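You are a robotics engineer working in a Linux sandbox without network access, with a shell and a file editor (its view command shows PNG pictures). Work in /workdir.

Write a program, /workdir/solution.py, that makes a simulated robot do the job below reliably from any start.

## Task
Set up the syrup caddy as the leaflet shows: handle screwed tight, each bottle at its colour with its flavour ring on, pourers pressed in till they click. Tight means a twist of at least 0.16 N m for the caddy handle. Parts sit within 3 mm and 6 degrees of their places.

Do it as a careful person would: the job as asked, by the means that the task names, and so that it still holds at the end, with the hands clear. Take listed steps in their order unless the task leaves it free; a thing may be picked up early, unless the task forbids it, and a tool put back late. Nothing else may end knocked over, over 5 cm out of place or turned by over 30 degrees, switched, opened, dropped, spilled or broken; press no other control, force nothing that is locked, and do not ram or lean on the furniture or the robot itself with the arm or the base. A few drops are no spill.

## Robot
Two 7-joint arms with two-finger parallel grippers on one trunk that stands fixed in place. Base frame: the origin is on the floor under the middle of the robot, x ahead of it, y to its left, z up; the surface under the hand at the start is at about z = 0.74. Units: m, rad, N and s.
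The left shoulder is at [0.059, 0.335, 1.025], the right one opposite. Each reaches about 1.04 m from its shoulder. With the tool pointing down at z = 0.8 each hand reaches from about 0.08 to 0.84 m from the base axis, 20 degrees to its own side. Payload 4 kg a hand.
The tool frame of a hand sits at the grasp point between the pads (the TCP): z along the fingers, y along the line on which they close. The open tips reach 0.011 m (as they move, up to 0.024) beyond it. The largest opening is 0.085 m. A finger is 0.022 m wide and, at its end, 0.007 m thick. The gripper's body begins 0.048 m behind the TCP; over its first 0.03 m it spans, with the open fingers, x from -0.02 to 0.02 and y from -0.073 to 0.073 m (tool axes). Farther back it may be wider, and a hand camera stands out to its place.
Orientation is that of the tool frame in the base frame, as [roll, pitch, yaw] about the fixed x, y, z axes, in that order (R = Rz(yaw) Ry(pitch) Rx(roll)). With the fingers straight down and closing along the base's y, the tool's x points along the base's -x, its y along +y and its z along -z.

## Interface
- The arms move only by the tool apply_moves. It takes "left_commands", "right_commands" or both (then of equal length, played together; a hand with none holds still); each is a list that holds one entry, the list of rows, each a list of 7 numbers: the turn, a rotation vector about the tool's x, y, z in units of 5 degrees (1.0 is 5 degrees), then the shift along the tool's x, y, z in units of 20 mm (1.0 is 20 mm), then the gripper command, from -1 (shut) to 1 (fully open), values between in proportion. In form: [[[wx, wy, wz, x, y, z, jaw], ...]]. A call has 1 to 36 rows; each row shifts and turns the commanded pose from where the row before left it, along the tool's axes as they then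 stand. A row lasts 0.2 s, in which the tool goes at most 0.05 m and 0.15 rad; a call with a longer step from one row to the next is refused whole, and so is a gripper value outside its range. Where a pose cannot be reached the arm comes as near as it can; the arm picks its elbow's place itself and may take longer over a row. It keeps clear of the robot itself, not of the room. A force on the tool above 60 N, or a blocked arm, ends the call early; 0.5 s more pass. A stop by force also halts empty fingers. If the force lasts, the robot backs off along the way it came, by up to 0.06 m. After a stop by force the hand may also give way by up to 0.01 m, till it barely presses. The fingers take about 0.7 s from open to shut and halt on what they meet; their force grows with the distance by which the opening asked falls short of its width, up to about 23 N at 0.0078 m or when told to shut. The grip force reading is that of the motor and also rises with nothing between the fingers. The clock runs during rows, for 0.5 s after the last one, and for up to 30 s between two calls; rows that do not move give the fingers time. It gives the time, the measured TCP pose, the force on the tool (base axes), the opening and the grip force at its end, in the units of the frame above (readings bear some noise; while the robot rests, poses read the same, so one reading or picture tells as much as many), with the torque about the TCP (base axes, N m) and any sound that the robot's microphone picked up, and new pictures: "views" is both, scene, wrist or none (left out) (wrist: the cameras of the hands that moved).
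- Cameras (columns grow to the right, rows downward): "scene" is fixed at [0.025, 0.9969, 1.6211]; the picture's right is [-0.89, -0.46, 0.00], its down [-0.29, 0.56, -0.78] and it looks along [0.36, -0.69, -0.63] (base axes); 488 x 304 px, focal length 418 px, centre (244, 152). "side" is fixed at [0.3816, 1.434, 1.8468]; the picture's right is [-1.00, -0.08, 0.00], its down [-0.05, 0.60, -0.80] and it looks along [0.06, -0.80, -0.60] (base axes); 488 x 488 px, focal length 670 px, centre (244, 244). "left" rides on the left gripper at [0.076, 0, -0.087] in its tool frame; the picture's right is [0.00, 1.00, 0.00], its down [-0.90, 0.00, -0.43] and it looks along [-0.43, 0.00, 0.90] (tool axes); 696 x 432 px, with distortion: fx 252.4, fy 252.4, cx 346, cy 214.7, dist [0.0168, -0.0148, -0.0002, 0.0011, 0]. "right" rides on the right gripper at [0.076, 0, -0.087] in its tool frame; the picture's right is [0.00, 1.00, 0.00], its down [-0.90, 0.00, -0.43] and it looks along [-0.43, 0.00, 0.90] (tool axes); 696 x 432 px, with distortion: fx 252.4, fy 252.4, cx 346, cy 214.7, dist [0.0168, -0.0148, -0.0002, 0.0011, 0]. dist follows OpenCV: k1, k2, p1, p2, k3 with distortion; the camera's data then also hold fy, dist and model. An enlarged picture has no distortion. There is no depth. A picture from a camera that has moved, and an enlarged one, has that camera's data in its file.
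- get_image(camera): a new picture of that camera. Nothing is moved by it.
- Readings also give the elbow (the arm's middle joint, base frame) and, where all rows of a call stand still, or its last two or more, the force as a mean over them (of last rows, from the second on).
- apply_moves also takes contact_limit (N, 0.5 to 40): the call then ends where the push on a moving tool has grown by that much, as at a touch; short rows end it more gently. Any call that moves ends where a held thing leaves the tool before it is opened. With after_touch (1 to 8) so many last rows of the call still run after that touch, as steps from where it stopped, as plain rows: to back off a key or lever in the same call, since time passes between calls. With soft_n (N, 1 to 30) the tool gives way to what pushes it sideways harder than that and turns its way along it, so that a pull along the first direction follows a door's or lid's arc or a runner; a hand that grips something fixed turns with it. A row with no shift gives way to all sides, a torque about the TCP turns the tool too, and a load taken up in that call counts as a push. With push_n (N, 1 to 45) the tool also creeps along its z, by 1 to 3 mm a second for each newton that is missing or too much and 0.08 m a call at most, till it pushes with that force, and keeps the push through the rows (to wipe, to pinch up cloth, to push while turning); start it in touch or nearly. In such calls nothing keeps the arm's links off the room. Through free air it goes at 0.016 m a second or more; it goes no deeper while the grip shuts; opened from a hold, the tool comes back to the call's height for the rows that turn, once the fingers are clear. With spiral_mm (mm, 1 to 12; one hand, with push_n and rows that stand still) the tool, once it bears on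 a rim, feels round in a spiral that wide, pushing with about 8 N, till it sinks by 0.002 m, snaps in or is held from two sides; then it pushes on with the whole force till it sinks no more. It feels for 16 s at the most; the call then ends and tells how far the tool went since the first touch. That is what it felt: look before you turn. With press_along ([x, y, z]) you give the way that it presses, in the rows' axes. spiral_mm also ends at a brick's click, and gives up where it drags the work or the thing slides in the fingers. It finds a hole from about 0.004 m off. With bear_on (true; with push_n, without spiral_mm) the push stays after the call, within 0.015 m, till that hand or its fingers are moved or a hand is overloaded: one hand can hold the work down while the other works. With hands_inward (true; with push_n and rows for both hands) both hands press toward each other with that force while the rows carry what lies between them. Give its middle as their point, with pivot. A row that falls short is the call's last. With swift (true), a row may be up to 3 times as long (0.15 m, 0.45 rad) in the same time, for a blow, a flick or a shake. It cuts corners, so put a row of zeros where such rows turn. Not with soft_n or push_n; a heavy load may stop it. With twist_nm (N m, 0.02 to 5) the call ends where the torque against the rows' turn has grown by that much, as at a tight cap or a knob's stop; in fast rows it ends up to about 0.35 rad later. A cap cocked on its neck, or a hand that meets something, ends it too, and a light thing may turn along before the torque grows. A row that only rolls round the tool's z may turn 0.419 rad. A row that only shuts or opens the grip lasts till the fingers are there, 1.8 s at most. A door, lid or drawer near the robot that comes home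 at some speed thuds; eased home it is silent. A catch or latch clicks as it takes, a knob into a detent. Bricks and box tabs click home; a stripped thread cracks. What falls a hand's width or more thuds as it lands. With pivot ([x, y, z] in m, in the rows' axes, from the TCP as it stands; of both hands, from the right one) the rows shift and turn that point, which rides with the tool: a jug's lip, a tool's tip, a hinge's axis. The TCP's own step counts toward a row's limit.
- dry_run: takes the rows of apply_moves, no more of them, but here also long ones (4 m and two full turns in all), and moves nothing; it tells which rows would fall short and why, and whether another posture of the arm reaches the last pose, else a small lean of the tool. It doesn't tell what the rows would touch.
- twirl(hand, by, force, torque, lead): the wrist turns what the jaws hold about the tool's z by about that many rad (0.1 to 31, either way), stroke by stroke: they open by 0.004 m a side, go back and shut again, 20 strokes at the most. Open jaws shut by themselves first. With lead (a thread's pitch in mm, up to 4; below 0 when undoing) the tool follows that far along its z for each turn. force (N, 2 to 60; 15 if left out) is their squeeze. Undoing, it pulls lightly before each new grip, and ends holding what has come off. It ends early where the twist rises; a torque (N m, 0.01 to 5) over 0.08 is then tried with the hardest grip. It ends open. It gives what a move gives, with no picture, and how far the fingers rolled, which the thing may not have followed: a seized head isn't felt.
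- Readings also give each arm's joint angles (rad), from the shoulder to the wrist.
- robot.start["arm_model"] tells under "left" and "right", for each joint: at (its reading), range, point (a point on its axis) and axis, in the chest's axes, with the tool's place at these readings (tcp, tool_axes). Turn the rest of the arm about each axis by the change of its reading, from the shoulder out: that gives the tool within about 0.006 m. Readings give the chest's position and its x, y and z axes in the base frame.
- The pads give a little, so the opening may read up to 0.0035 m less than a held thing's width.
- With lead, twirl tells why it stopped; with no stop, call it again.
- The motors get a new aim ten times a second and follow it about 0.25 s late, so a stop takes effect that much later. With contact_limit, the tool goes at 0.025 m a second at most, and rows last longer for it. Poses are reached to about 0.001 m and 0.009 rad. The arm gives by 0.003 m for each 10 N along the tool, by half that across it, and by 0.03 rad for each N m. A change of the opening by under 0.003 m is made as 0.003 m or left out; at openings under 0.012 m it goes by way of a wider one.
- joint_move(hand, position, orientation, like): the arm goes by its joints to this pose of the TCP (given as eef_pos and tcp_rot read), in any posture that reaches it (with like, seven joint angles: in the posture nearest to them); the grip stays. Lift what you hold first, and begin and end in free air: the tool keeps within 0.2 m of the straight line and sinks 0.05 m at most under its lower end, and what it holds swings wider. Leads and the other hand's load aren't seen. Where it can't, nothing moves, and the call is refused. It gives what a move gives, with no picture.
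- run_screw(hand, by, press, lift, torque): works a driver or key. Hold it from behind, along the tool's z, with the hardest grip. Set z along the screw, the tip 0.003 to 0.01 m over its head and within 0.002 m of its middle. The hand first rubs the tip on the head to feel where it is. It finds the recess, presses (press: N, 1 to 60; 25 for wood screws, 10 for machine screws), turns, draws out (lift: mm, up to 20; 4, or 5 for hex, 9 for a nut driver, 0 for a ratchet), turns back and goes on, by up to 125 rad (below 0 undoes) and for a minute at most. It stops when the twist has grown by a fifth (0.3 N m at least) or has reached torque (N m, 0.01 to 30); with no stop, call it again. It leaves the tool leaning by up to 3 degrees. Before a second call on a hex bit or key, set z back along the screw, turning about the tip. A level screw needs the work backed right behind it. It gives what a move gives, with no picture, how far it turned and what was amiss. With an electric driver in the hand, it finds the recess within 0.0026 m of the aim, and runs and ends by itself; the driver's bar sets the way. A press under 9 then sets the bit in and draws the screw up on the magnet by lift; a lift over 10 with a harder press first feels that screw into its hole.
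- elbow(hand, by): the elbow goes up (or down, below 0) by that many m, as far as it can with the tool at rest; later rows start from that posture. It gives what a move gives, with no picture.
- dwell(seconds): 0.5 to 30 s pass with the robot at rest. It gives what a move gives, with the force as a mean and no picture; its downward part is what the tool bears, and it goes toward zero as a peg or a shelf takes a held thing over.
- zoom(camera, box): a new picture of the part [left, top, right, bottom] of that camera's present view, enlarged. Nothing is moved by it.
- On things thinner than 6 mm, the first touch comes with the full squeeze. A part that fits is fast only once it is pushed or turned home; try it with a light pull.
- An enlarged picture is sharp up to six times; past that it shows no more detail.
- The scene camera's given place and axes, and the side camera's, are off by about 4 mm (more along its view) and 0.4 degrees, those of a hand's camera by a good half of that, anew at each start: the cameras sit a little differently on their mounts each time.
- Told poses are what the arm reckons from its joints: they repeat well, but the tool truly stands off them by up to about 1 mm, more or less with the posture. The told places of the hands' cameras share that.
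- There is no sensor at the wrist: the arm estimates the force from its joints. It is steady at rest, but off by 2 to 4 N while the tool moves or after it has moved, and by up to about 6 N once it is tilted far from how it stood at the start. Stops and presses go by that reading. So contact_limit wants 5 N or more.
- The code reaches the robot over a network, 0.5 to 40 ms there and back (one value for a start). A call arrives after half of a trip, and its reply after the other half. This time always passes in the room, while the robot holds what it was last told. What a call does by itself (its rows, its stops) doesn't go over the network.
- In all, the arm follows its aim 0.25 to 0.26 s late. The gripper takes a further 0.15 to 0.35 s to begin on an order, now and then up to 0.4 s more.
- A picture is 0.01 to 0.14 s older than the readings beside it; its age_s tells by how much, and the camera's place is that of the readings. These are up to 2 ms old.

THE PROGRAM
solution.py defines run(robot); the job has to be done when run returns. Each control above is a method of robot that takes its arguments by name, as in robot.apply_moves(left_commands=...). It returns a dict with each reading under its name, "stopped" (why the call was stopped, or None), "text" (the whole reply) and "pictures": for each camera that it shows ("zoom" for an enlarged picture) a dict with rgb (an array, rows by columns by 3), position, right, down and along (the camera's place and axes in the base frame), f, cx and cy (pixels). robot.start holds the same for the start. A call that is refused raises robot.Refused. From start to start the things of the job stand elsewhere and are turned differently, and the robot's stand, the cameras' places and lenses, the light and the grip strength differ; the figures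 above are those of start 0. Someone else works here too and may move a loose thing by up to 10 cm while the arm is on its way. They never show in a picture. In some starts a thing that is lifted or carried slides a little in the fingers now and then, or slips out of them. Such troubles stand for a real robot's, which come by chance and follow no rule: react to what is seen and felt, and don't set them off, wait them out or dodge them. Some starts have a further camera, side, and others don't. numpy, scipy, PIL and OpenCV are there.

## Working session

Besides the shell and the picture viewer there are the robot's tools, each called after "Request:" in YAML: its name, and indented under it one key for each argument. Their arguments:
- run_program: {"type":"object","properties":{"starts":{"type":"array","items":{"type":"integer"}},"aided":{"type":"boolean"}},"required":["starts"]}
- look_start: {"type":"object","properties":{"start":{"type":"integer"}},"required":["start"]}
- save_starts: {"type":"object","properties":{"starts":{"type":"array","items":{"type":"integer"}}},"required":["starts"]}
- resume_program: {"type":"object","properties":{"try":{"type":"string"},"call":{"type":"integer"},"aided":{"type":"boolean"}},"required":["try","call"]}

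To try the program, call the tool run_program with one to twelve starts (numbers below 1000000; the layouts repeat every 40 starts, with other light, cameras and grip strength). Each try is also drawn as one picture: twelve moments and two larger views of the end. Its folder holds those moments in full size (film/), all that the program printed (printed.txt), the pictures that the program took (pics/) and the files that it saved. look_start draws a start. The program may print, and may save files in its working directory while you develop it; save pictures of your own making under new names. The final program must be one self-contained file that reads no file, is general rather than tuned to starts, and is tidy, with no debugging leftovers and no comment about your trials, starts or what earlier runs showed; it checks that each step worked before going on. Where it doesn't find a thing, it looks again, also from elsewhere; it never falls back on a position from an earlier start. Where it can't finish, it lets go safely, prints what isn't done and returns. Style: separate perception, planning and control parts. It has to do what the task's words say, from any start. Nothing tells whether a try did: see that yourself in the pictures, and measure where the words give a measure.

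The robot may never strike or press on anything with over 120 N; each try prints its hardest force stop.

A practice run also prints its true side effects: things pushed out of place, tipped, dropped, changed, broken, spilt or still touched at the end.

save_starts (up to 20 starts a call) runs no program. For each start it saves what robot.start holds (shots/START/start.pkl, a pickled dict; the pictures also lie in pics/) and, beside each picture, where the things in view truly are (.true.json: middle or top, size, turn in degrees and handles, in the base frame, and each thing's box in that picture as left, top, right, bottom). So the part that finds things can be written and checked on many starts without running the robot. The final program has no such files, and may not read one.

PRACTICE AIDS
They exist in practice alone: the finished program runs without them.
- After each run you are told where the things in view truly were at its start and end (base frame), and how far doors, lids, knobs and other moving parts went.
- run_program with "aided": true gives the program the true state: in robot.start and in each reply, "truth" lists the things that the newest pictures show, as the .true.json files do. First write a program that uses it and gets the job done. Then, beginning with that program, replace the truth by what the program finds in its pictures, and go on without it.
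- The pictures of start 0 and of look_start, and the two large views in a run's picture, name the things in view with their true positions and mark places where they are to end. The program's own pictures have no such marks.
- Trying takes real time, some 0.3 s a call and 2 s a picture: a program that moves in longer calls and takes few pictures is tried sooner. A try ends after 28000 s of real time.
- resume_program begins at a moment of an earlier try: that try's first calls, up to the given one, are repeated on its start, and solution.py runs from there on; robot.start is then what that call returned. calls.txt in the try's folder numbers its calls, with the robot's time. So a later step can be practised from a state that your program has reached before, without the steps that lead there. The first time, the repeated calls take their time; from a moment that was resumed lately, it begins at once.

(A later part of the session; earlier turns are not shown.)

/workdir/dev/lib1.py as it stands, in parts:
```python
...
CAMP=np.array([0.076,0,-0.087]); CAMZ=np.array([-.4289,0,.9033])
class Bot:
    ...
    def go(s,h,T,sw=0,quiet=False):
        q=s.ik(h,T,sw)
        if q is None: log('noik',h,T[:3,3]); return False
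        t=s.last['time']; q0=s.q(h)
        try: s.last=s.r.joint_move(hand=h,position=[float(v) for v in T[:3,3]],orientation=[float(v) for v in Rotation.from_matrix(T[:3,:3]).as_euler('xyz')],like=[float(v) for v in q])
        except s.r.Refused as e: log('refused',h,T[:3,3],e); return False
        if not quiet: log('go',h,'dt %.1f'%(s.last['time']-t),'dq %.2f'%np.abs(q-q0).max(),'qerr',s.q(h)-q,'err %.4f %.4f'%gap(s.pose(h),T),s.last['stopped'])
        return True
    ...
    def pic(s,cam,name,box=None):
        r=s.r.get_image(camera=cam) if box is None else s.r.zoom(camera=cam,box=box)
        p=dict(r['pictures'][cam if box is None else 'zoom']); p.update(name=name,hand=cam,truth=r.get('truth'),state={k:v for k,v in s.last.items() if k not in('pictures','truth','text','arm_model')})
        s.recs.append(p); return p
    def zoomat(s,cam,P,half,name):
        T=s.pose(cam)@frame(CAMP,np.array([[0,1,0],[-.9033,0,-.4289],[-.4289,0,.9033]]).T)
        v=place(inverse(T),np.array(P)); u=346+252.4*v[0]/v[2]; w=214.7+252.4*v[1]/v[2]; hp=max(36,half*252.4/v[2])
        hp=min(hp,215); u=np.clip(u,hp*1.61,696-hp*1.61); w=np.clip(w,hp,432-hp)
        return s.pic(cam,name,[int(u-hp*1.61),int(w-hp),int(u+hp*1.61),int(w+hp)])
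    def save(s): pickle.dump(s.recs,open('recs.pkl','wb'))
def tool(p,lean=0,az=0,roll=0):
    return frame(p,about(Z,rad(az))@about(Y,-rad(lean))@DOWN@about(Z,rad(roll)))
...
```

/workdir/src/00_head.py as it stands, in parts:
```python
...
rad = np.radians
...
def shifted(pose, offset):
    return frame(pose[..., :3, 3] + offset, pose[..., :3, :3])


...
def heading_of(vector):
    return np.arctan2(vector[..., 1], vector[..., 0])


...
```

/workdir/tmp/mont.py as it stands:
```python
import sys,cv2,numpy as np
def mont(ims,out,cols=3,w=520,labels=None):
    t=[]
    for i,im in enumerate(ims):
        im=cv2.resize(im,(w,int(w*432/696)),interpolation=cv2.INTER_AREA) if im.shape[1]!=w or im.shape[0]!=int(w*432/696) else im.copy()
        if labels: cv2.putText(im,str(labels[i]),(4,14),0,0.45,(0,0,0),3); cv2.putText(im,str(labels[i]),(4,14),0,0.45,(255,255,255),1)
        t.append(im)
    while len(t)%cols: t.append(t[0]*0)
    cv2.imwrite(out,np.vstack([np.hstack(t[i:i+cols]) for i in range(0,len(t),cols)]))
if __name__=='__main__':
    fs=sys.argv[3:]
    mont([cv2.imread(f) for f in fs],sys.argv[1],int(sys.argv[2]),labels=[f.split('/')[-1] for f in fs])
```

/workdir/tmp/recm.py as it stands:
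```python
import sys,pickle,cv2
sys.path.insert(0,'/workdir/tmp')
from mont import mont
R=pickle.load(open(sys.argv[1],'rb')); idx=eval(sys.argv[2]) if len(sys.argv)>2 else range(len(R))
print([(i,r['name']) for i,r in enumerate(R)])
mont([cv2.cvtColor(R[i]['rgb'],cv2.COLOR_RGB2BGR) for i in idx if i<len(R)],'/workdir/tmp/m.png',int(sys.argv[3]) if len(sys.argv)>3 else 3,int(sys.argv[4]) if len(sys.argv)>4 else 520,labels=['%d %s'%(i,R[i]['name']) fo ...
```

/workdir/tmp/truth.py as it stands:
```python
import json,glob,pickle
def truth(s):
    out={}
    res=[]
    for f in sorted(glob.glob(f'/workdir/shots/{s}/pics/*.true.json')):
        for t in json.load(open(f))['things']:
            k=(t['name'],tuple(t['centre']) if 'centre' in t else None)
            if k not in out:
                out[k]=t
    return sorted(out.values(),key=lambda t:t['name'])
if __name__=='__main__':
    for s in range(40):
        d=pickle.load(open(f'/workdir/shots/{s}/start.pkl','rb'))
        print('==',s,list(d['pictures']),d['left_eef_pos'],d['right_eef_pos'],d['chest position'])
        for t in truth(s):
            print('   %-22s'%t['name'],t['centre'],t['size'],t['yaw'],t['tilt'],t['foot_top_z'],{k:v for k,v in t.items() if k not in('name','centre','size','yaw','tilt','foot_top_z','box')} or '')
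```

View /workdir/tmp/m.png

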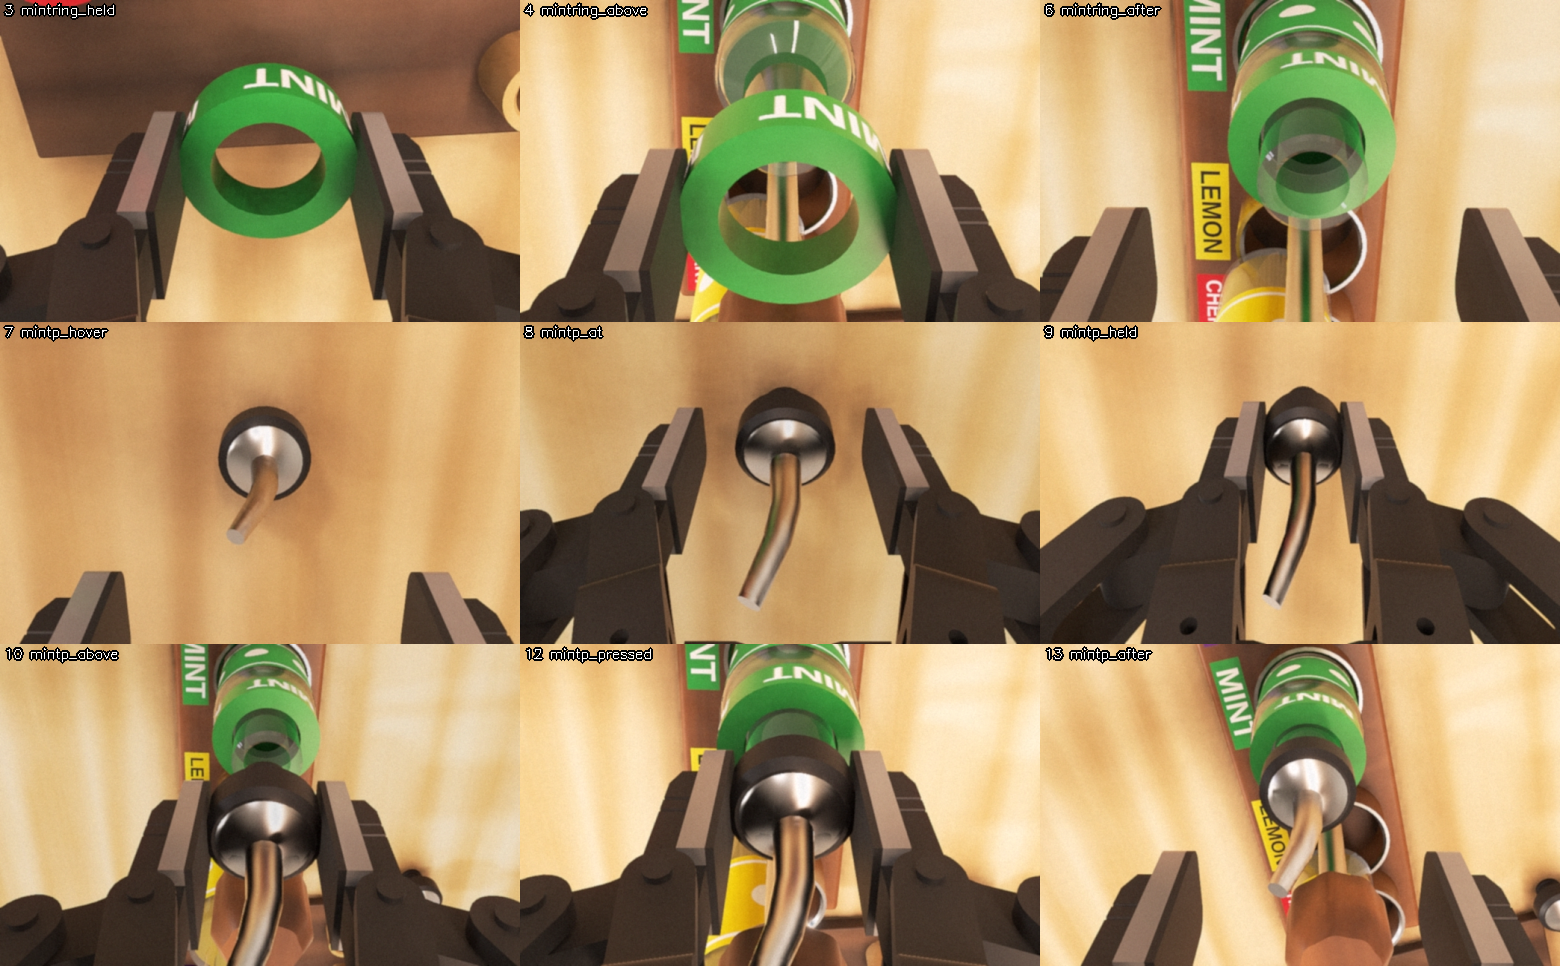

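```bash
cd /workdir; python3 - <<'E'
import sys; sys.path.insert(0,'tmp')
from truth import truth
for s in range(40):
    T=truth(s); C=[t for t in T if t['name']=='syrup caddy'][0]['centre']
    f=lambda k:' '.join('%d@%.2f,%.2f'%(t['tilt'],t['centre'][0],t['centre'][1]) for t in T if k(t['name']) and t['tilt']>5)
    print(s,C[:2],'B',f(lambda n:'p bottle' in n),'| R',f(lambda n:'ring' in n),'| P',f(lambda n:n=='pourer'),'| H',f(lambda n:'handle' in n))
E
cat src/00_head.py src/30_arm.py dev/lib1.py > solution.py; cat >> solution.py <<'E'
def aim(P,dist,tilt,az):
    T=tool([0,0,0],tilt-12,az); d=np.array([-np.sin(rad(12)),0,np.cos(rad(12))])
    return shifted(T,np.array(P)-T[:3,:3]@(d*dist+CAMP))
def run(robot):
    b=Bot(robot); T=robot.start['truth']
    C=np.array([t for t in T if t['name']=='syrup caddy'][0]['centre']); cx,cy=C[:2]
    for h in('left','right'):
        p=dict(robot.start['pictures'][h]); p.update(name='start',hand=h,truth=T,state={k:v for k,v in b.last.items() if k not in('pictures','truth','text')}); b.recs.append(p)
    box=[128,0,568,273]
    for h,sg in (('left',1),('right',-1)):
        for i,(dy,tilt,az) in enumerate(((0.14,20,20),(0.27,14,0),(0.32,26,-30))):
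            P=[cx+0.05,cy+sg*dy,0.77]
            if b.go(h,aim(P,0.37,tilt,sg*az)): b.pic(h,'survey',box)
            if i==1: b.pic(h,'fingers',[190,230,510,428])
    b.go('left',tool([0.36,0.42,1.05],0,-25))
    for t in T:
        n=t['name']; P=np.array(t['centre'])
        if n=='pourer' or ('ring' in n and t['tilt']>5):
            az=np.degrees(heading_of(P-[0.06,-0.33,0]))
            for da in(25,-20):
                if b.go('right',aim(P,0.29,35,az+da),quiet=True): b.zoomat('right',P,0.055,n)
    b.go('right',tool([0.36,-0.25,1.05]))
    for t in T:
        n=t['name']; P=np.array(t['centre'])
        if 'handle' in n or ('syrup bottle' in n and (t['tilt']>5 or 'lemon' in n)):
            az=np.degrees(heading_of(P-[0.06,0.33,0]))
            for da in(25,-20):
                if b.go('left',aim(P,0.33,28,az+da),quiet=True): b.zoomat('left',P,0.085,n)
    b.save()
E
```

```text
0 [0.53, 0.1] B 90@0.65,0.17 | R 24@0.55,-0.28 | P  | H 
1 [0.63, 0.15] B  | R  | P  | H 
2 [0.53, 0.1] B 90@0.39,0.28 90@0.63,0.21 90@0.38,0.52 | R 16@0.53,-0.29 | P 90@0.76,-0.20 | H 
3 [0.58, 0.05] B  | R  | P 90@0.71,-0.05 | H 
4 [0.58, 0.05] B 90@0.47,0.50 | R  | P 90@0.81,-0.34 | H 
5 [0.58, 0.1] B 90@0.46,0.32 | R  | P  | H 
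6 [0.58, -0.05] B  | R  | P  | H 
7 [0.53, 0.1] B 90@0.40,0.42 | R  | P  | H 
8 [0.63, 0.05] B  | R 28@0.58,-0.28 26@0.58,-0.21 | P 67@0.82,-0.13 | H 
9 [0.53, 0.05] B 76@0.72,0.25 90@0.57,0.50 | R  | P  | H 
10 [0.53, 0.0] B  | R 25@0.46,-0.31 | P 114@0.74,-0.24 | H 
11 [0.58, -0.05] B 90@0.69,0.03 90@0.61,0.39 | R  | P 96@0.79,-0.25 113@0.75,-0.31 | H 
12 [0.63, 0.05] B 90@0.54,0.48 | R  | P 114@0.81,-0.21 | H 
13 [0.53, 0.1] B  | R  | P 107@0.66,-0.01 | H 
14 [0.53, 0.0] B  | R 28@0.58,-0.40 | P  | H 
15 [0.53, 0.1] B  | R 19@0.53,-0.29 | P 90@0.73,-0.14 | H 
16 [0.58, 0.1] B 90@0.47,0.52 | R  | P 115@0.78,-0.24 | H 
17 [0.53, 0.0] B  | R  | P  | H 
18 [0.58, 0.1] B 90@0.46,0.34 | R 26@0.55,-0.31 | P 90@0.68,-0.41 | H 
19 [0.53, 0.1] B  | R  | P  | H 
20 [0.63, 0.0] B 90@0.49,0.22 | R 28@0.60,-0.41 | P  | H 
21 [0.53, 0.05] B  | R  | P 90@0.67,-0.05 | H 
22 [0.63, 0.15] B  | R  | P 107@0.79,-0.20 | H 
23 [0.53, 0.1] B 90@0.39,0.31 90@0.52,0.55 | R  | P  | H 
24 [0.63, 0.0] B 90@0.47,0.24 90@0.61,0.48 | R  | P 110@0.69,-0.41 | H 
25 [0.53, 0.1] B  | R  | P  | H 
26 [0.58, 0.05] B  | R  | P  | H 
27 [0.53, 0.1] B  | R  | P  | H 
28 [0.63, 0.1] B  | R  | P 90@0.82,-0.07 90@0.83,-0.16 | H 
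29 [0.53, 0.1] B 90@0.41,0.28 90@0.62,0.19 90@0.39,0.41 | R 28@0.48,-0.23 | P 107@0.73,-0.18 | H 
30 [0.58, 0.05] B 90@0.41,0.26 | R  | P 114@0.64,-0.05 | H 
31 [0.53, 0.1] B  | R  | P 114@0.74,-0.24 | H 
32 [0.63, 0.0] B 90@0.78,0.12 | R  | P 90@0.72,-0.10 | H 
33 [0.63, 0.1] B 90@0.49,0.39 | R 26@0.56,-0.24 29@0.63,-0.28 | P  | H 
34 [0.58, 0.15] B 90@0.68,0.24 90@0.45,0.50 | R  | P  | H 
35 [0.53, 0.15] B  | R  | P  | H 
36 [0.63, 0.05] B  | R 19@0.60,-0.35 | P 90@0.81,-0.20 | H 
37 [0.58, 0.05] B 90@0.42,0.36 | R 22@0.53,-0.17 | P 90@0.81,-0.24 | H 
38 [0.63, 0.0] B  | R  | P  | H 
39 [0.58, 0.15] B  | R  | P  | H 
```

Request:
run_program:
  starts: [42,48,49,51,53,58,64,68,69,72,73,74]
  aided: true

```text
start 42: the program ran to its end; ended at 114 s after 56 calls; force stops 0; side effects: none; picture: runs/012_start42/film.png
truly, at the start (base frame, m): grape syrup bottle middle [0.632, 0.206, 0.762], turned 4.0 degrees; grape flavour ring middle [0.505, -0.141, 0.758], turned -88.0 degrees; mint syrup bottle middle [0.377, 0.518, 0.762], turned 52.0 degrees; mint flavour ring middle [0.533, -0.292, 0.753], turned -127.0 degrees; lemon syrup bottle middle [0.602, 0.446, 0.809], turned -84.0 degrees; lemon flavour ring middle [0.553, -0.085, 0.758], turned -88.0 degrees; cherry syrup bottle middle [0.385, 0.277, 0.762], turned 94.0 degrees; cherry flavour ring middle [0.507, -0.195, 0.758], turned -88.0 degrees; caddy handle middle [0.552, 0.374, 0.831], turned -84.0 degrees; pourer middle [0.63, -0.083, 0.788], turned -88.0 degrees; pourer middle [0.756, -0.198, 0.755], turned 106.0 degrees; pourer middle [0.718, -0.229, 0.776], turned 144.0 degrees; pourer middle [0.684, -0.323, 0.776], turned 29.0 degrees; syrup caddy middle [0.53, 0.1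, 0.762], turned -90.0 degrees; bottle board middle [0.552, 0.374, 0.752], turned -84.0 degrees; pourer board middle [0.578, -0.166, 0.754], turned -88.0 degrees
truly, at the end (base frame, m): grape syrup bottle middle [0.632, 0.206, 0.762], turned 4.0 degrees; grape flavour ring middle [0.505, -0.141, 0.758], turned -88.0 degrees; mint syrup bottle middle [0.377, 0.518, 0.762], turned 52.0 degrees; mint flavour ring middle [0.533, -0.292, 0.753], turned -127.0 degrees; lemon syrup bottle middle [0.602, 0.446, 0.809], turned -84.0 degrees; lemon flavour ring middle [0.553, -0.085, 0.758], turned -88.0 degrees; cherry syrup bottle middle [0.385, 0.277, 0.762], turned 94.0 degrees; cherry flavour ring middle [0.507, -0.195, 0.758], turned -88.0 degrees; caddy handle middle [0.552, 0.374, 0.831], turned -84.0 degrees; pourer middle [0.63, -0.083, 0.788], turned -88.0 degrees; pourer middle [0.755, -0.198, 0.755], turned 105.0 degrees; pourer middle [0.718, -0.229, 0.776], turned 144.0 degrees; pourer middle [0.684, -0.323, 0.776], turned 29.0 degrees; bottle board middle [0.552, 0.374, 0.752], turned -84.0 degrees; pourer board middle [0.578, -0.166, 0.754], turned -88.0 degrees; syrup caddy middle [0.53, 0.1, 0.762], turned -90.0 degrees

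start 48: the program ran to its end; ended at 97 s after 48 calls; force stops 0; side effects: none; picture: runs/012_start48/film.png
truly, at the start (base frame, m): grape syrup bottle middle [0.732, 0.216, 0.798], turned 36.0 degrees; grape flavour ring middle [0.576, -0.206, 0.755], turned -94.0 degrees; mint syrup bottle middle [0.581, 0.365, 0.809], turned -19.0 degrees; mint flavour ring middle [0.692, -0.29, 0.758], turned -172.0 degrees; lemon syrup bottle middle [0.705, 0.411, 0.809], turned -89.0 degrees; lemon flavour ring middle [0.682, -0.166, 0.758], turned 92.0 degrees; cherry syrup bottle middle [0.524, 0.195, 0.798], turned -14.0 degrees; cherry flavour ring middle [0.585, -0.275, 0.756], turned 110.0 degrees; caddy handle middle [0.648, 0.345, 0.831], turned -89.0 degrees; pourer middle [0.817, -0.13, 0.761], turned -143.0 degrees; pourer middle [0.738, -0.193, 0.788], turned -84.0 degrees; pourer middle [0.812, -0.239, 0.776], turned -37.0 degrees; pourer middle [0.787, -0.33, 0.776], turned -149.0 degrees; syrup caddy middle [0.63, 0.05, 0.762], turned -90.0 degrees; bottle board middle [0.648, 0.345, 0.752], turned -89.0 degrees; pourer board middle [0.686, -0.226, 0.754], turned -84.0 degrees
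truly, at the end (base frame, m): grape syrup bottle middle [0.732, 0.216, 0.798], turned 36.0 degrees; grape flavour ring middle [0.576, -0.206, 0.755], turned -94.0 degrees; mint syrup bottle middle [0.581, 0.365, 0.809], turned -19.0 degrees; mint flavour ring middle [0.692, -0.29, 0.758], turned -172.0 degrees; lemon syrup bottle middle [0.705, 0.411, 0.809], turned -89.0 degrees; lemon flavour ring middle [0.682, -0.166, 0.758], turned 92.0 degrees; cherry syrup bottle middle [0.524, 0.195, 0.798], turned -14.0 degrees; cherry flavour ring middle [0.585, -0.275, 0.756], turned 110.0 degrees; caddy handle middle [0.648, 0.345, 0.831], turned -89.0 degrees; pourer middle [0.817, -0.13, 0.761], turned -143.0 degrees; pourer middle [0.738, -0.193, 0.788], turned -84.0 degrees; pourer middle [0.812, -0.239, 0.776], turned -37.0 degrees; pourer middle [0.787, -0.33, 0.776], turned -149.0 degrees; bottle board middle [0.648, 0.345, 0.752], turned -89.0 degrees; syrup caddy middle [0.63, 0.05, 0.762], turned -90.0 degrees; pourer board middle [0.686, -0.226, 0.754], turned -84.0 degrees

start 49: the program ran to its end; ended at 92 s after 48 calls; force stops 0; side effects: none; picture: runs/012_start49/film.png
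truly, at the start (base frame, m): grape syrup bottle middle [0.725, 0.246, 0.775], turned 54.0 degrees; grape flavour ring middle [0.532, -0.196, 0.758], turned -89.0 degrees; mint syrup bottle middle [0.574, 0.5, 0.762], turned -11.0 degrees; mint flavour ring middle [0.598, -0.383, 0.747], turned 1.0 degrees; lemon syrup bottle middle [0.629, 0.372, 0.809], turned -101.0 degrees; lemon flavour ring middle [0.58, -0.141, 0.758], turned -89.0 degrees; cherry syrup bottle middle [0.468, 0.245, 0.809], turned 130.0 degrees; cherry flavour ring middle [0.533, -0.25, 0.758], turned -89.0 degrees; caddy handle middle [0.56, 0.318, 0.831], turned -101.0 degrees; pourer middle [0.672, -0.097, 0.776], turned 171.0 degrees; pourer middle [0.659, -0.194, 0.788], turned -89.0 degrees; pourer middle [0.662, -0.272, 0.787], turned -142.0 degrees; pourer middle [0.717, -0.311, 0.776], turned 170.0 degrees; pourer board middle [0.604, -0.222, 0.754], turned -89.0 degrees; syrup caddy middle [0.53, 0.05, 0.762], turned -90.0 degrees; bottle board middle [0.56, 0.318, 0.752], turned -101.0 degrees
truly, at the end (base frame, m): grape syrup bottle middle [0.725, 0.246, 0.775], turned 54.0 degrees; grape flavour ring middle [0.532, -0.196, 0.758], turned -89.0 degrees; mint syrup bottle middle [0.574, 0.5, 0.762], turned -11.0 degrees; mint flavour ring middle [0.598, -0.383, 0.747], turned 1.0 degrees; lemon syrup bottle middle [0.629, 0.372, 0.809], turned -101.0 degrees; lemon flavour ring middle [0.58, -0.141, 0.758], turned -89.0 degrees; cherry syrup bottle middle [0.468, 0.245, 0.809], turned 130.0 degrees; cherry flavour ring middle [0.533, -0.25, 0.758], turned -89.0 degrees; caddy handle middle [0.56, 0.318, 0.831], turned -101.0 degrees; pourer middle [0.672, -0.097, 0.776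], turned 171.0 degrees; pourer middle [0.659, -0.194, 0.788], turned -89.0 degrees; pourer middle [0.662, -0.272, 0.787], turned -142.0 degrees; pourer middle [0.717, -0.311, 0.776], turned 170.0 degrees; bottle board middle [0.56, 0.318, 0.752], turned -101.0 degrees; pourer board middle [0.604, -0.222, 0.754], turned -89.0 degrees; syrup caddy middle [0.53, 0.05, 0.762], turned -90.0 degrees

start 51: the program ran to its end; ended at 132 s after 48 calls; force stops 0; side effects: none; picture: runs/012_start51/film.png
truly, at the start (base frame, m): grape syrup bottle middle [0.691, 0.033, 0.762], turned -175.0 degrees; grape flavour ring middle [0.553, -0.291, 0.758], turned -90.0 degrees; mint syrup bottle middle [0.607, 0.387, 0.762], turned 180.0 degrees; mint flavour ring middle [0.598, -0.462, 0.747], turned -147.0 degrees; lemon syrup bottle middle [0.685, 0.274, 0.809], turned -89.0 degrees; lemon flavour ring middle [0.573, -0.227, 0.758], turned -30.0 degrees; cherry syrup bottle middle [0.453, 0.153, 0.798], turned -46.0 degrees; cherry flavour ring middle [0.532, -0.382, 0.758], turned 121.0 degrees; caddy handle middle [0.628, 0.207, 0.831], turned -89.0 degrees; pourer middle [0.723, -0.232, 0.787], turned 79.0 degrees; pourer middle [0.788, -0.252, 0.754], turned -59.0 degrees; pourer middle [0.751, -0.31, 0.75], turned -100.0 degrees; pourer middle [0.739, -0.403, 0.776], turned 78.0 degrees; bottle board middle [0.628, 0.207, 0.752], turned -89.0 degrees; syrup caddy middle [0.58, -0.05, 0.762], turned -90.0 degrees; pourer board middle [0.625, -0.318, 0.754], turned -90.0 degrees
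truly, at the end (base frame, m): grape syrup bottle middle [0.691, 0.033, 0.762], turned -175.0 degrees; grape flavour ring middle [0.553, -0.291, 0.758], turned -90.0 degrees; mint syrup bottle middle [0.607, 0.387, 0.762], turned 180.0 degrees; mint flavour ring middle [0.598, -0.462, 0.747], turned -147.0 degrees; lemon syrup bottle middle [0.685, 0.274, 0.809], turned -89.0 degrees; lemon flavour ring middle [0.573, -0.227, 0.758], turned -30.0 degrees; cherry syrup bottle middle [0.453, 0.153, 0.798], turned -46.0 degrees; cherry flavour ring middle [0.532, -0.382, 0.758], turned 121.0 degrees; caddy handle middle [0.628, 0.207, 0.831], turned -89.0 degrees; pourer middle [0.723, -0.232, 0.787], turned 79.0 degrees; pourer middle [0.788, -0.252, 0.754], turned -59.0 degrees; pourer middle [0.751, -0.31, 0.75], turned -100.0 degrees; pourer middle [0.739, -0.403, 0.776], turned 78.0 degrees; bottle board middle [0.628, 0.207, 0.752], turned -89.0 degrees; pourer board middle [0.625, -0.318, 0.754], turned -90.0 degrees; syrup caddy middle [0.58, -0.05, 0.762], turned -90.0 degrees

start 53: the program ran to its end; ended at 78 s after 40 calls; force stops 0; side effects: none; picture: runs/012_start53/film.png
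truly, at the start (base frame, m): grape syrup bottle middle [0.642, 0.33, 0.809], turned 13.0 degrees; grape flavour ring middle [0.46, -0.145, 0.758], turned 48.0 degrees; mint syrup bottle middle [0.463, 0.5, 0.798], turned -90.0 degrees; mint flavour ring middle [0.578, -0.337, 0.747], turned -156.0 degrees; lemon syrup bottle middle [0.633, 0.434, 0.809], turned -90.0 degrees; lemon flavour ring middle [0.537, -0.083, 0.758], turned -94.0 degrees; cherry syrup bottle middle [0.505, 0.272, 0.809], turned -160.0 degrees; cherry flavour ring middle [0.49, -0.252, 0.758], turned 119.0 degrees; caddy handle middle [0.575, 0.368, 0.831], turned -90.0 degrees; pourer middle [0.66, -0.012, 0.751], turned -58.0 degrees; pourer middle [0.67, -0.136, 0.776], turned 163.0 degrees; pourer middle [0.713, -0.237, 0.776], turned -109.0 degrees; pourer middle [0.672, -0.337, 0.776], turned -60.0 degrees; syrup caddy middle [0.53, 0.1, 0.762], turned -90.0 degrees; pourer board middle [0.553, -0.165, 0.754], turned -94.0 degrees; bottle board middle [0.575, 0.368, 0.752], turned -90.0 degrees
truly, at the end (base frame, m): grape syrup bottle middle [0.642, 0.33, 0.809], turned 13.0 degrees; grape flavour ring middle [0.46, -0.145, 0.758], turned 48.0 degrees; mint syrup bottle middle [0.463, 0.5, 0.798], turned -90.0 degrees; mint flavour ring middle [0.578, -0.337, 0.747], turned -156.0 degrees; lemon syrup bottle middle [0.633, 0.434, 0.809], turned -90.0 degrees; lemon flavour ring middle [0.537, -0.083, 0.758], turned -94.0 degrees; cherry syrup bottle middle [0.505, 0.272, 0.809], turned -160.0 degrees; cherry flavour ring middle [0.49, -0.252, 0.758], turned 119.0 degrees; caddy handle middle [0.575, 0.368, 0.831], turned -90.0 degrees; pourer middle [0.66, -0.012, 0.751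], turned -58.0 degrees; pourer middle [0.67, -0.136, 0.776], turned 163.0 degrees; pourer middle [0.713, -0.237, 0.776], turned -109.0 degrees; pourer middle [0.672, -0.337, 0.776], turned -60.0 degrees; bottle board middle [0.575, 0.368, 0.752], turned -90.0 degrees; pourer board middle [0.553, -0.165, 0.754], turned -94.0 degrees; syrup caddy middle [0.53, 0.1, 0.762], turned -90.0 degrees

start 58: the program ran to its end; ended at 94 s after 48 calls; force stops 0; side effects: none; picture: runs/012_start58/film.png
truly, at the start (base frame, m): grape syrup bottle middle [0.668, 0.199, 0.798], turned 94.0 degrees; grape flavour ring middle [0.525, -0.163, 0.758], turned -102.0 degrees; mint syrup bottle middle [0.489, 0.428, 0.798], turned -38.0 degrees; mint flavour ring middle [0.546, -0.309, 0.756], turned -30.0 degrees; lemon syrup bottle middle [0.687, 0.453, 0.809], turned -83.0 degrees; lemon flavour ring middle [0.622, -0.106, 0.758], turned -106.0 degrees; cherry syrup bottle middle [0.463, 0.339, 0.762], turned 97.0 degrees; cherry flavour ring middle [0.482, -0.257, 0.758], turned 143.0 degrees; caddy handle middle [0.638, 0.381, 0.831], turned -83.0 degrees; pourer middle [0.685, -0.132, 0.787], turned -172.0 degrees; pourer middle [0.77, -0.155, 0.776], turned -34.0 degrees; pourer middle [0.746, -0.217, 0.776], turned -171.0 degrees; pourer middle [0.681, -0.413, 0.755], turned -64.0 degrees; syrup caddy middle [0.58, 0.1, 0.762], turned -90.0 degrees; bottle board middle [0.638, 0.381, 0.752], turned -83.0 degrees; pourer board middle [0.59, -0.204, 0.754], turned -102.0 degrees
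truly, at the end (base frame, m): grape syrup bottle middle [0.668, 0.199, 0.798], turned 94.0 degrees; grape flavour ring middle [0.525, -0.163, 0.758], turned -102.0 degrees; mint syrup bottle middle [0.489, 0.428, 0.798], turned -38.0 degrees; mint flavour ring middle [0.546, -0.309, 0.756], turned -30.0 degrees; lemon syrup bottle middle [0.687, 0.453, 0.809], turned -83.0 degrees; lemon flavour ring middle [0.622, -0.106, 0.758], turned -106.0 degrees; cherry syrup bottle middle [0.463, 0.339, 0.762], turned 97.0 degrees; cherry flavour ring middle [0.482, -0.257, 0.758], turned 143.0 degrees; caddy handle middle [0.638, 0.381, 0.831], turned -83.0 degrees; pourer middle [0.685, -0.132, 0.787], turned -172.0 degrees; pourer middle [0.77, -0.155, 0.776], turned -34.0 degrees; pourer middle [0.746, -0.217, 0.776], turned -171.0 degrees; pourer middle [0.681, -0.413, 0.755], turned -64.0 degrees; bottle board middle [0.638, 0.381, 0.752], turned -83.0 degrees; pourer board middle [0.59, -0.204, 0.754], turned -102.0 degrees; syrup caddy middle [0.58, 0.1, 0.762], turned -90.0 degrees

start 64: the program ran to its end; ended at 102 s after 48 calls; force stops 0; side effects: none; picture: runs/012_start64/film.png
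truly, at the start (base frame, m): grape syrup bottle middle [0.77, 0.131, 0.798], turned 179.0 degrees; grape flavour ring middle [0.595, -0.231, 0.758], turned -86.0 degrees; mint syrup bottle middle [0.607, 0.482, 0.762], turned 175.0 degrees; mint flavour ring middle [0.665, -0.438, 0.747], turned -163.0 degrees; lemon syrup bottle middle [0.718, 0.368, 0.809], turned -93.0 degrees; lemon flavour ring middle [0.655, -0.21, 0.758], turned -56.0 degrees; cherry syrup bottle middle [0.465, 0.242, 0.762], turned 86.0 degrees; cherry flavour ring middle [0.609, -0.314, 0.758], turned 111.0 degrees; caddy handle middle [0.656, 0.305, 0.831], turned -93.0 degrees; pourer middle [0.748, -0.163, 0.787], turned 112.0 degrees; pourer middle [0.831, -0.266, 0.776], turned 92.0 degrees; pourer middle [0.693, -0.411, 0.751], turned 158.0 degrees; pourer middle [0.782, -0.41, 0.776], turned -142.0 degrees; bottle board middle [0.656, 0.305, 0.752], turned -93.0 degrees; syrup caddy middle [0.63, 0.0, 0.762], turned -90.0 degrees; pourer board middle [0.668, -0.254, 0.754], turned -86.0 degrees
truly, at the end (base frame, m): grape syrup bottle middle [0.77, 0.131, 0.798], turned 179.0 degrees; grape flavour ring middle [0.595, -0.231, 0.758], turned -86.0 degrees; mint syrup bottle middle [0.607, 0.482, 0.762], turned 175.0 degrees; mint flavour ring middle [0.665, -0.438, 0.747], turned -163.0 degrees; lemon syrup bottle middle [0.718, 0.368, 0.809], turned -93.0 degrees; lemon flavour ring middle [0.655, -0.21, 0.758], turned -56.0 degrees; cherry syrup bottle middle [0.465, 0.242, 0.762], turned 86.0 degrees; cherry flavour ring middle [0.609, -0.314, 0.758], turned 111.0 degrees; caddy handle middle [0.656, 0.305, 0.831], turned -93.0 degrees; pourer middle [0.748, -0.163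, 0.787], turned 112.0 degrees; pourer middle [0.831, -0.266, 0.776], turned 92.0 degrees; pourer middle [0.693, -0.411, 0.751], turned 158.0 degrees; pourer middle [0.782, -0.41, 0.776], turned -142.0 degrees; bottle board middle [0.656, 0.305, 0.752], turned -93.0 degrees; pourer board middle [0.668, -0.254, 0.754], turned -86.0 degrees; checked tea towel middle [0.617, 0.65, 0.759], its own corners [[0.704, 0.616, 0.75], [0.63, 0.691, 0.741], [0.524, 0.732, 0.741], [0.634, 0.585, 0.782]], 20% lying open

start 68: the program ran to its end; ended at 80 s after 40 calls; force stops 0; side effects: none; picture: runs/012_start68/film.png
truly, at the start (base frame, m): grape syrup bottle middle [0.722, 0.273, 0.809], turned 144.0 degrees; grape flavour ring middle [0.539, -0.149, 0.747], turned -59.0 degrees; mint syrup bottle middle [0.61, 0.523, 0.798], turned 103.0 degrees; mint flavour ring middle [0.638, -0.307, 0.747], turned 90.0 degrees; lemon syrup bottle middle [0.733, 0.434, 0.809], turned -90.0 degrees; lemon flavour ring middle [0.663, -0.069, 0.758], turned -67.0 degrees; cherry syrup bottle middle [0.515, 0.349, 0.798], turned 157.0 degrees; cherry flavour ring middle [0.603, -0.195, 0.758], turned -90.0 degrees; caddy handle middle [0.675, 0.368, 0.831], turned -90.0 degrees; pourer middle [0.819, -0.075, 0.755], turned 89.0 degrees; pourer middle [0.73, -0.141, 0.788], turned -90.0 degrees; pourer middle [0.835, -0.162, 0.755], turned 101.0 degrees; pourer middle [0.765, -0.255, 0.787], turned -49.0 degrees; pourer board middle [0.675, -0.168, 0.754], turned -90.0 degrees; syrup caddy middle [0.63, 0.1, 0.762], turned -90.0 degrees; bottle board middle [0.675, 0.368, 0.752], turned -90.0 degrees
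truly, at the end (base frame, m): grape syrup bottle middle [0.722, 0.273, 0.809], turned 144.0 degrees; grape flavour ring middle [0.539, -0.149, 0.747], turned -59.0 degrees; mint syrup bottle middle [0.61, 0.523, 0.798], turned 103.0 degrees; mint flavour ring middle [0.638, -0.307, 0.747], turned 90.0 degrees; lemon syrup bottle middle [0.733, 0.434, 0.809], turned -90.0 degrees; lemon flavour ring middle [0.663, -0.069, 0.758], turned -67.0 degrees; cherry syrup bottle middle [0.515, 0.349, 0.798], turned 157.0 degrees; cherry flavour ring middle [0.603, -0.195, 0.758], turned -90.0 degrees; caddy handle middle [0.675, 0.368, 0.831], turned -90.0 degrees; pourer middle [0.819, -0.075, 0.755], turned 89.0 degrees; pourer middle [0.73, -0.141, 0.788], turned -90.0 degrees; pourer middle [0.835, -0.162, 0.755], turned 101.0 degrees; pourer middle [0.765, -0.255, 0.787], turned -49.0 degrees; bottle board middle [0.675, 0.368, 0.752], turned -90.0 degrees; syrup caddy middle [0.63, 0.1, 0.762], turned -90.0 degrees; pourer board middle [0.675, -0.168, 0.754], turned -90.0 degrees

start 69: the program ran to its end; ended at 116 s after 56 calls; force stops 0; side effects: none; picture: runs/012_start69/film.png
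truly, at the start (base frame, m): grape syrup bottle middle [0.625, 0.187, 0.762], turned 1.0 degrees; grape flavour ring middle [0.526, -0.148, 0.758], turned 142.0 degrees; mint syrup bottle middle [0.388, 0.405, 0.762], turned -86.0 degrees; mint flavour ring middle [0.563, -0.245, 0.758], turned -87.0 degrees; lemon syrup bottle middle [0.626, 0.447, 0.809], turned -87.0 degrees; lemon flavour ring middle [0.554, -0.083, 0.758], turned -87.0 degrees; cherry syrup bottle middle [0.409, 0.275, 0.762], turned 94.0 degrees; cherry flavour ring middle [0.478, -0.227, 0.756], turned 30.0 degrees; caddy handle middle [0.571, 0.378, 0.831], turned -87.0 degrees; pourer middle [0.688, -0.071, 0.776], turned -18.0 degrees; pourer middle [0.634, -0.133, 0.788], turned -87.0 degrees; pourer middle [0.734, -0.184, 0.751], turned -29.0 degrees; pourer middle [0.605, -0.328, 0.776], turned 22.0 degrees; pourer board middle [0.581, -0.163, 0.754], turned -87.0 degrees; syrup caddy middle [0.53, 0.1, 0.762], turned -90.0 degrees; bottle board middle [0.571, 0.378, 0.752], turned -87.0 degrees
truly, at the end (base frame, m): grape syrup bottle middle [0.625, 0.187, 0.762], turned 1.0 degrees; grape flavour ring middle [0.526, -0.148, 0.758], turned 142.0 degrees; mint syrup bottle middle [0.388, 0.405, 0.762], turned -86.0 degrees; mint flavour ring middle [0.563, -0.245, 0.758], turned -87.0 degrees; lemon syrup bottle middle [0.626, 0.447, 0.809], turned -87.0 degrees; lemon flavour ring middle [0.554, -0.083, 0.758], turned -87.0 degrees; cherry syrup bottle middle [0.409, 0.275, 0.762], turned 94.0 degrees; cherry flavour ring middle [0.478, -0.227, 0.756], turned 30.0 degrees; caddy handle middle [0.571, 0.378, 0.831], turned -87.0 degrees; pourer middle [0.688, -0.071, 0.776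], turned -18.0 degrees; pourer middle [0.634, -0.133, 0.788], turned -87.0 degrees; pourer middle [0.734, -0.184, 0.751], turned -29.0 degrees; pourer middle [0.605, -0.328, 0.776], turned 22.0 degrees; bottle board middle [0.571, 0.378, 0.752], turned -87.0 degrees; pourer board middle [0.581, -0.163, 0.754], turned -87.0 degrees; syrup caddy middle [0.53, 0.1, 0.762], turned -90.0 degrees

start 72: the program ran to its end; ended at 89 s after 44 calls; force stops 0; side effects: none; picture: runs/012_start72/film.png
truly, at the start (base frame, m): grape syrup bottle middle [0.784, 0.119, 0.762], turned 17.0 degrees; grape flavour ring middle [0.545, -0.252, 0.747], turned -112.0 degrees; mint syrup bottle middle [0.576, 0.404, 0.798], turned -78.0 degrees; mint flavour ring middle [0.677, -0.437, 0.747], turned 56.0 degrees; lemon syrup bottle middle [0.704, 0.355, 0.809], turned -84.0 degrees; lemon flavour ring middle [0.641, -0.198, 0.758], turned -86.0 degrees; cherry syrup bottle middle [0.576, 0.179, 0.809], turned -47.0 degrees; cherry flavour ring middle [0.55, -0.35, 0.747], turned -126.0 degrees; caddy handle middle [0.653, 0.283, 0.831], turned -84.0 degrees; pourer middle [0.724, -0.103, 0.755], turned -171.0 degrees; pourer middle [0.738, -0.23, 0.787], turned -26.0 degrees; pourer middle [0.782, -0.303, 0.776], turned 161.0 degrees; pourer middle [0.765, -0.375, 0.787], turned 148.0 degrees; pourer board middle [0.668, -0.277, 0.754], turned -86.0 degrees; syrup caddy middle [0.63, 0.0, 0.762], turned -90.0 degrees; bottle board middle [0.653, 0.283, 0.752], turned -84.0 degrees
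truly, at the end (base frame, m): grape syrup bottle middle [0.784, 0.119, 0.762], turned 17.0 degrees; grape flavour ring middle [0.545, -0.252, 0.747], turned -112.0 degrees; mint syrup bottle middle [0.576, 0.404, 0.798], turned -78.0 degrees; mint flavour ring middle [0.677, -0.437, 0.747], turned 56.0 degrees; lemon syrup bottle middle [0.704, 0.355, 0.809], turned -84.0 degrees; lemon flavour ring middle [0.641, -0.198, 0.758], turned -86.0 degrees; cherry syrup bottle middle [0.576, 0.179, 0.809], turned -47.0 degrees; cherry flavour ring middle [0.55, -0.35, 0.747], turned -126.0 degrees; caddy handle middle [0.653, 0.283, 0.831], turned -84.0 degrees; pourer middle [0.726, -0.103, 0.755], turned -171.0 degrees; pourer middle [0.738, -0.23, 0.787], turned -26.0 degrees; pourer middle [0.782, -0.303, 0.776], turned 161.0 degrees; pourer middle [0.765, -0.375, 0.787], turned 148.0 degrees; bottle board middle [0.653, 0.283, 0.752], turned -84.0 degrees; pourer board middle [0.668, -0.277, 0.754], turned -86.0 degrees; syrup caddy middle [0.63, 0.0, 0.762], turned -90.0 degrees

start 73: the program ran to its end; ended at 103 s after 52 calls; force stops 0; side effects: none; picture: runs/012_start73/film.png
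truly, at the start (base frame, m): grape syrup bottle middle [0.725, 0.209, 0.798], turned 81.0 degrees; grape flavour ring middle [0.572, -0.108, 0.758], turned -35.0 degrees; mint syrup bottle middle [0.495, 0.393, 0.762], turned -73.0 degrees; mint flavour ring middle [0.633, -0.277, 0.756], turned 54.0 degrees; lemon syrup bottle middle [0.706, 0.469, 0.809], turned -72.0 degrees; lemon flavour ring middle [0.643, -0.085, 0.758], turned -89.0 degrees; cherry syrup bottle middle [0.666, 0.285, 0.809], turned -149.0 degrees; cherry flavour ring middle [0.56, -0.238, 0.756], turned -21.0 degrees; caddy handle middle [0.672, 0.388, 0.831], turned -72.0 degrees; pourer middle [0.779, -0.083, 0.776], turned -81.0 degrees; pourer middle [0.78, -0.144, 0.776], turned 126.0 degrees; pourer middle [0.742, -0.207, 0.787], turned 9.0 degrees; pourer middle [0.712, -0.319, 0.776], turned -30.0 degrees; syrup caddy middle [0.63, 0.1, 0.762], turned -90.0 degrees; bottle board middle [0.672, 0.388, 0.752], turned -72.0 degrees; pourer board middle [0.666, -0.166, 0.754], turned -89.0 degrees
truly, at the end (base frame, m): grape syrup bottle middle [0.725, 0.209, 0.798], turned 81.0 degrees; grape flavour ring middle [0.572, -0.108, 0.758], turned -35.0 degrees; mint syrup bottle middle [0.495, 0.393, 0.762], turned -73.0 degrees; mint flavour ring middle [0.633, -0.277, 0.756], turned 54.0 degrees; lemon syrup bottle middle [0.706, 0.469, 0.809], turned -72.0 degrees; lemon flavour ring middle [0.643, -0.085, 0.758], turned -89.0 degrees; cherry syrup bottle middle [0.666, 0.285, 0.809], turned -149.0 degrees; cherry flavour ring middle [0.56, -0.238, 0.756], turned -21.0 degrees; caddy handle middle [0.672, 0.388, 0.831], turned -72.0 degrees; pourer middle [0.779, -0.083, 0.776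], turned -81.0 degrees; pourer middle [0.78, -0.144, 0.776], turned 126.0 degrees; pourer middle [0.742, -0.207, 0.787], turned 9.0 degrees; pourer middle [0.712, -0.319, 0.776], turned -30.0 degrees; bottle board middle [0.672, 0.388, 0.752], turned -72.0 degrees; syrup caddy middle [0.63, 0.1, 0.762], turned -90.0 degrees; pourer board middle [0.666, -0.166, 0.754], turned -89.0 degrees

start 74: the program ran to its end; ended at 91 s after 48 calls; force stops 0; side effects: none; picture: runs/012_start74/film.png
truly, at the start (base frame, m): grape syrup bottle middle [0.681, 0.241, 0.762], turned -176.0 degrees; grape flavour ring middle [0.544, -0.084, 0.758], turned -87.0 degrees; mint syrup bottle middle [0.447, 0.504, 0.762], turned -91.0 degrees; mint flavour ring middle [0.613, -0.295, 0.747], turned 154.0 degrees; lemon syrup bottle middle [0.683, 0.484, 0.809], turned -90.0 degrees; lemon flavour ring middle [0.591, -0.028, 0.758], turned -87.0 degrees; cherry syrup bottle middle [0.489, 0.317, 0.798], turned -48.0 degrees; cherry flavour ring middle [0.523, -0.151, 0.758], turned 32.0 degrees; caddy handle middle [0.625, 0.418, 0.831], turned -90.0 degrees; pourer middle [0.711, -0.029, 0.787], turned -159.0 degrees; pourer middle [0.728, -0.108, 0.776], turned -144.0 degrees; pourer middle [0.643, -0.202, 0.787], turned 153.0 degrees; pourer middle [0.756, -0.253, 0.776], turned 109.0 degrees; pourer board middle [0.617, -0.108, 0.754], turned -87.0 degrees; syrup caddy middle [0.58, 0.15, 0.762], turned -90.0 degrees; bottle board middle [0.625, 0.418, 0.752], turned -90.0 degrees
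truly, at the end (base frame, m): grape syrup bottle middle [0.681, 0.241, 0.762], turned -176.0 degrees; grape flavour ring middle [0.544, -0.084, 0.758], turned -87.0 degrees; mint syrup bottle middle [0.447, 0.504, 0.762], turned -91.0 degrees; mint flavour ring middle [0.613, -0.295, 0.747], turned 154.0 degrees; lemon syrup bottle middle [0.683, 0.484, 0.809], turned -90.0 degrees; lemon flavour ring middle [0.591, -0.028, 0.758], turned -87.0 degrees; cherry syrup bottle middle [0.489, 0.317, 0.798], turned -48.0 degrees; cherry flavour ring middle [0.523, -0.151, 0.758], turned 32.0 degrees; caddy handle middle [0.625, 0.418, 0.831], turned -90.0 degrees; pourer middle [0.711, -0.029, 0.787], turned -159.0 degrees; pourer middle [0.728, -0.108, 0.776], turned -144.0 degrees; pourer middle [0.643, -0.202, 0.787], turned 153.0 degrees; pourer middle [0.756, -0.253, 0.776], turned 109.0 degrees; bottle board middle [0.625, 0.418, 0.752], turned -90.0 degrees; syrup caddy middle [0.58, 0.15, 0.762], turned -90.0 degrees; pourer board middle [0.617, -0.108, 0.754], turned -87.0 degrees
```

```bash
cd /workdir; ls runs; grep -h -c noik runs/012*/log.txt; grep -h -E "noik|refus|stopped" runs/012*/log.txt | cut -c1-150 | head -30
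```

```text
003_start17
004_start17
005_start17
006_start17
007_start17
008_start11
008_start19
008_start2
008_start23
008_start8
008_start9
009_start17
010_start17
011_start17
012_start42
012_start48
012_start49
012_start51
012_start53
012_start58
012_start64
012_start68
012_start69
012_start72
012_start73
012_start74
0
0
0
0
0
0
0
0
0
0
0
0
```

```bash
cd /workdir; python3 tmp/recm.py runs/012_start51/recs.pkl "[2,3,5,6,7,9]" 2 696 | cut -c1-200
```

```text
[(0, 'start'), (1, 'start'), (2, 'survey'), (3, 'survey'), (4, 'fingers'), (5, 'survey'), (6, 'survey'), (7, 'survey'), (8, 'fingers'), (9, 'survey'), (10, 'pourer'), (11, 'pourer'), (12, 'pourer'), (
```

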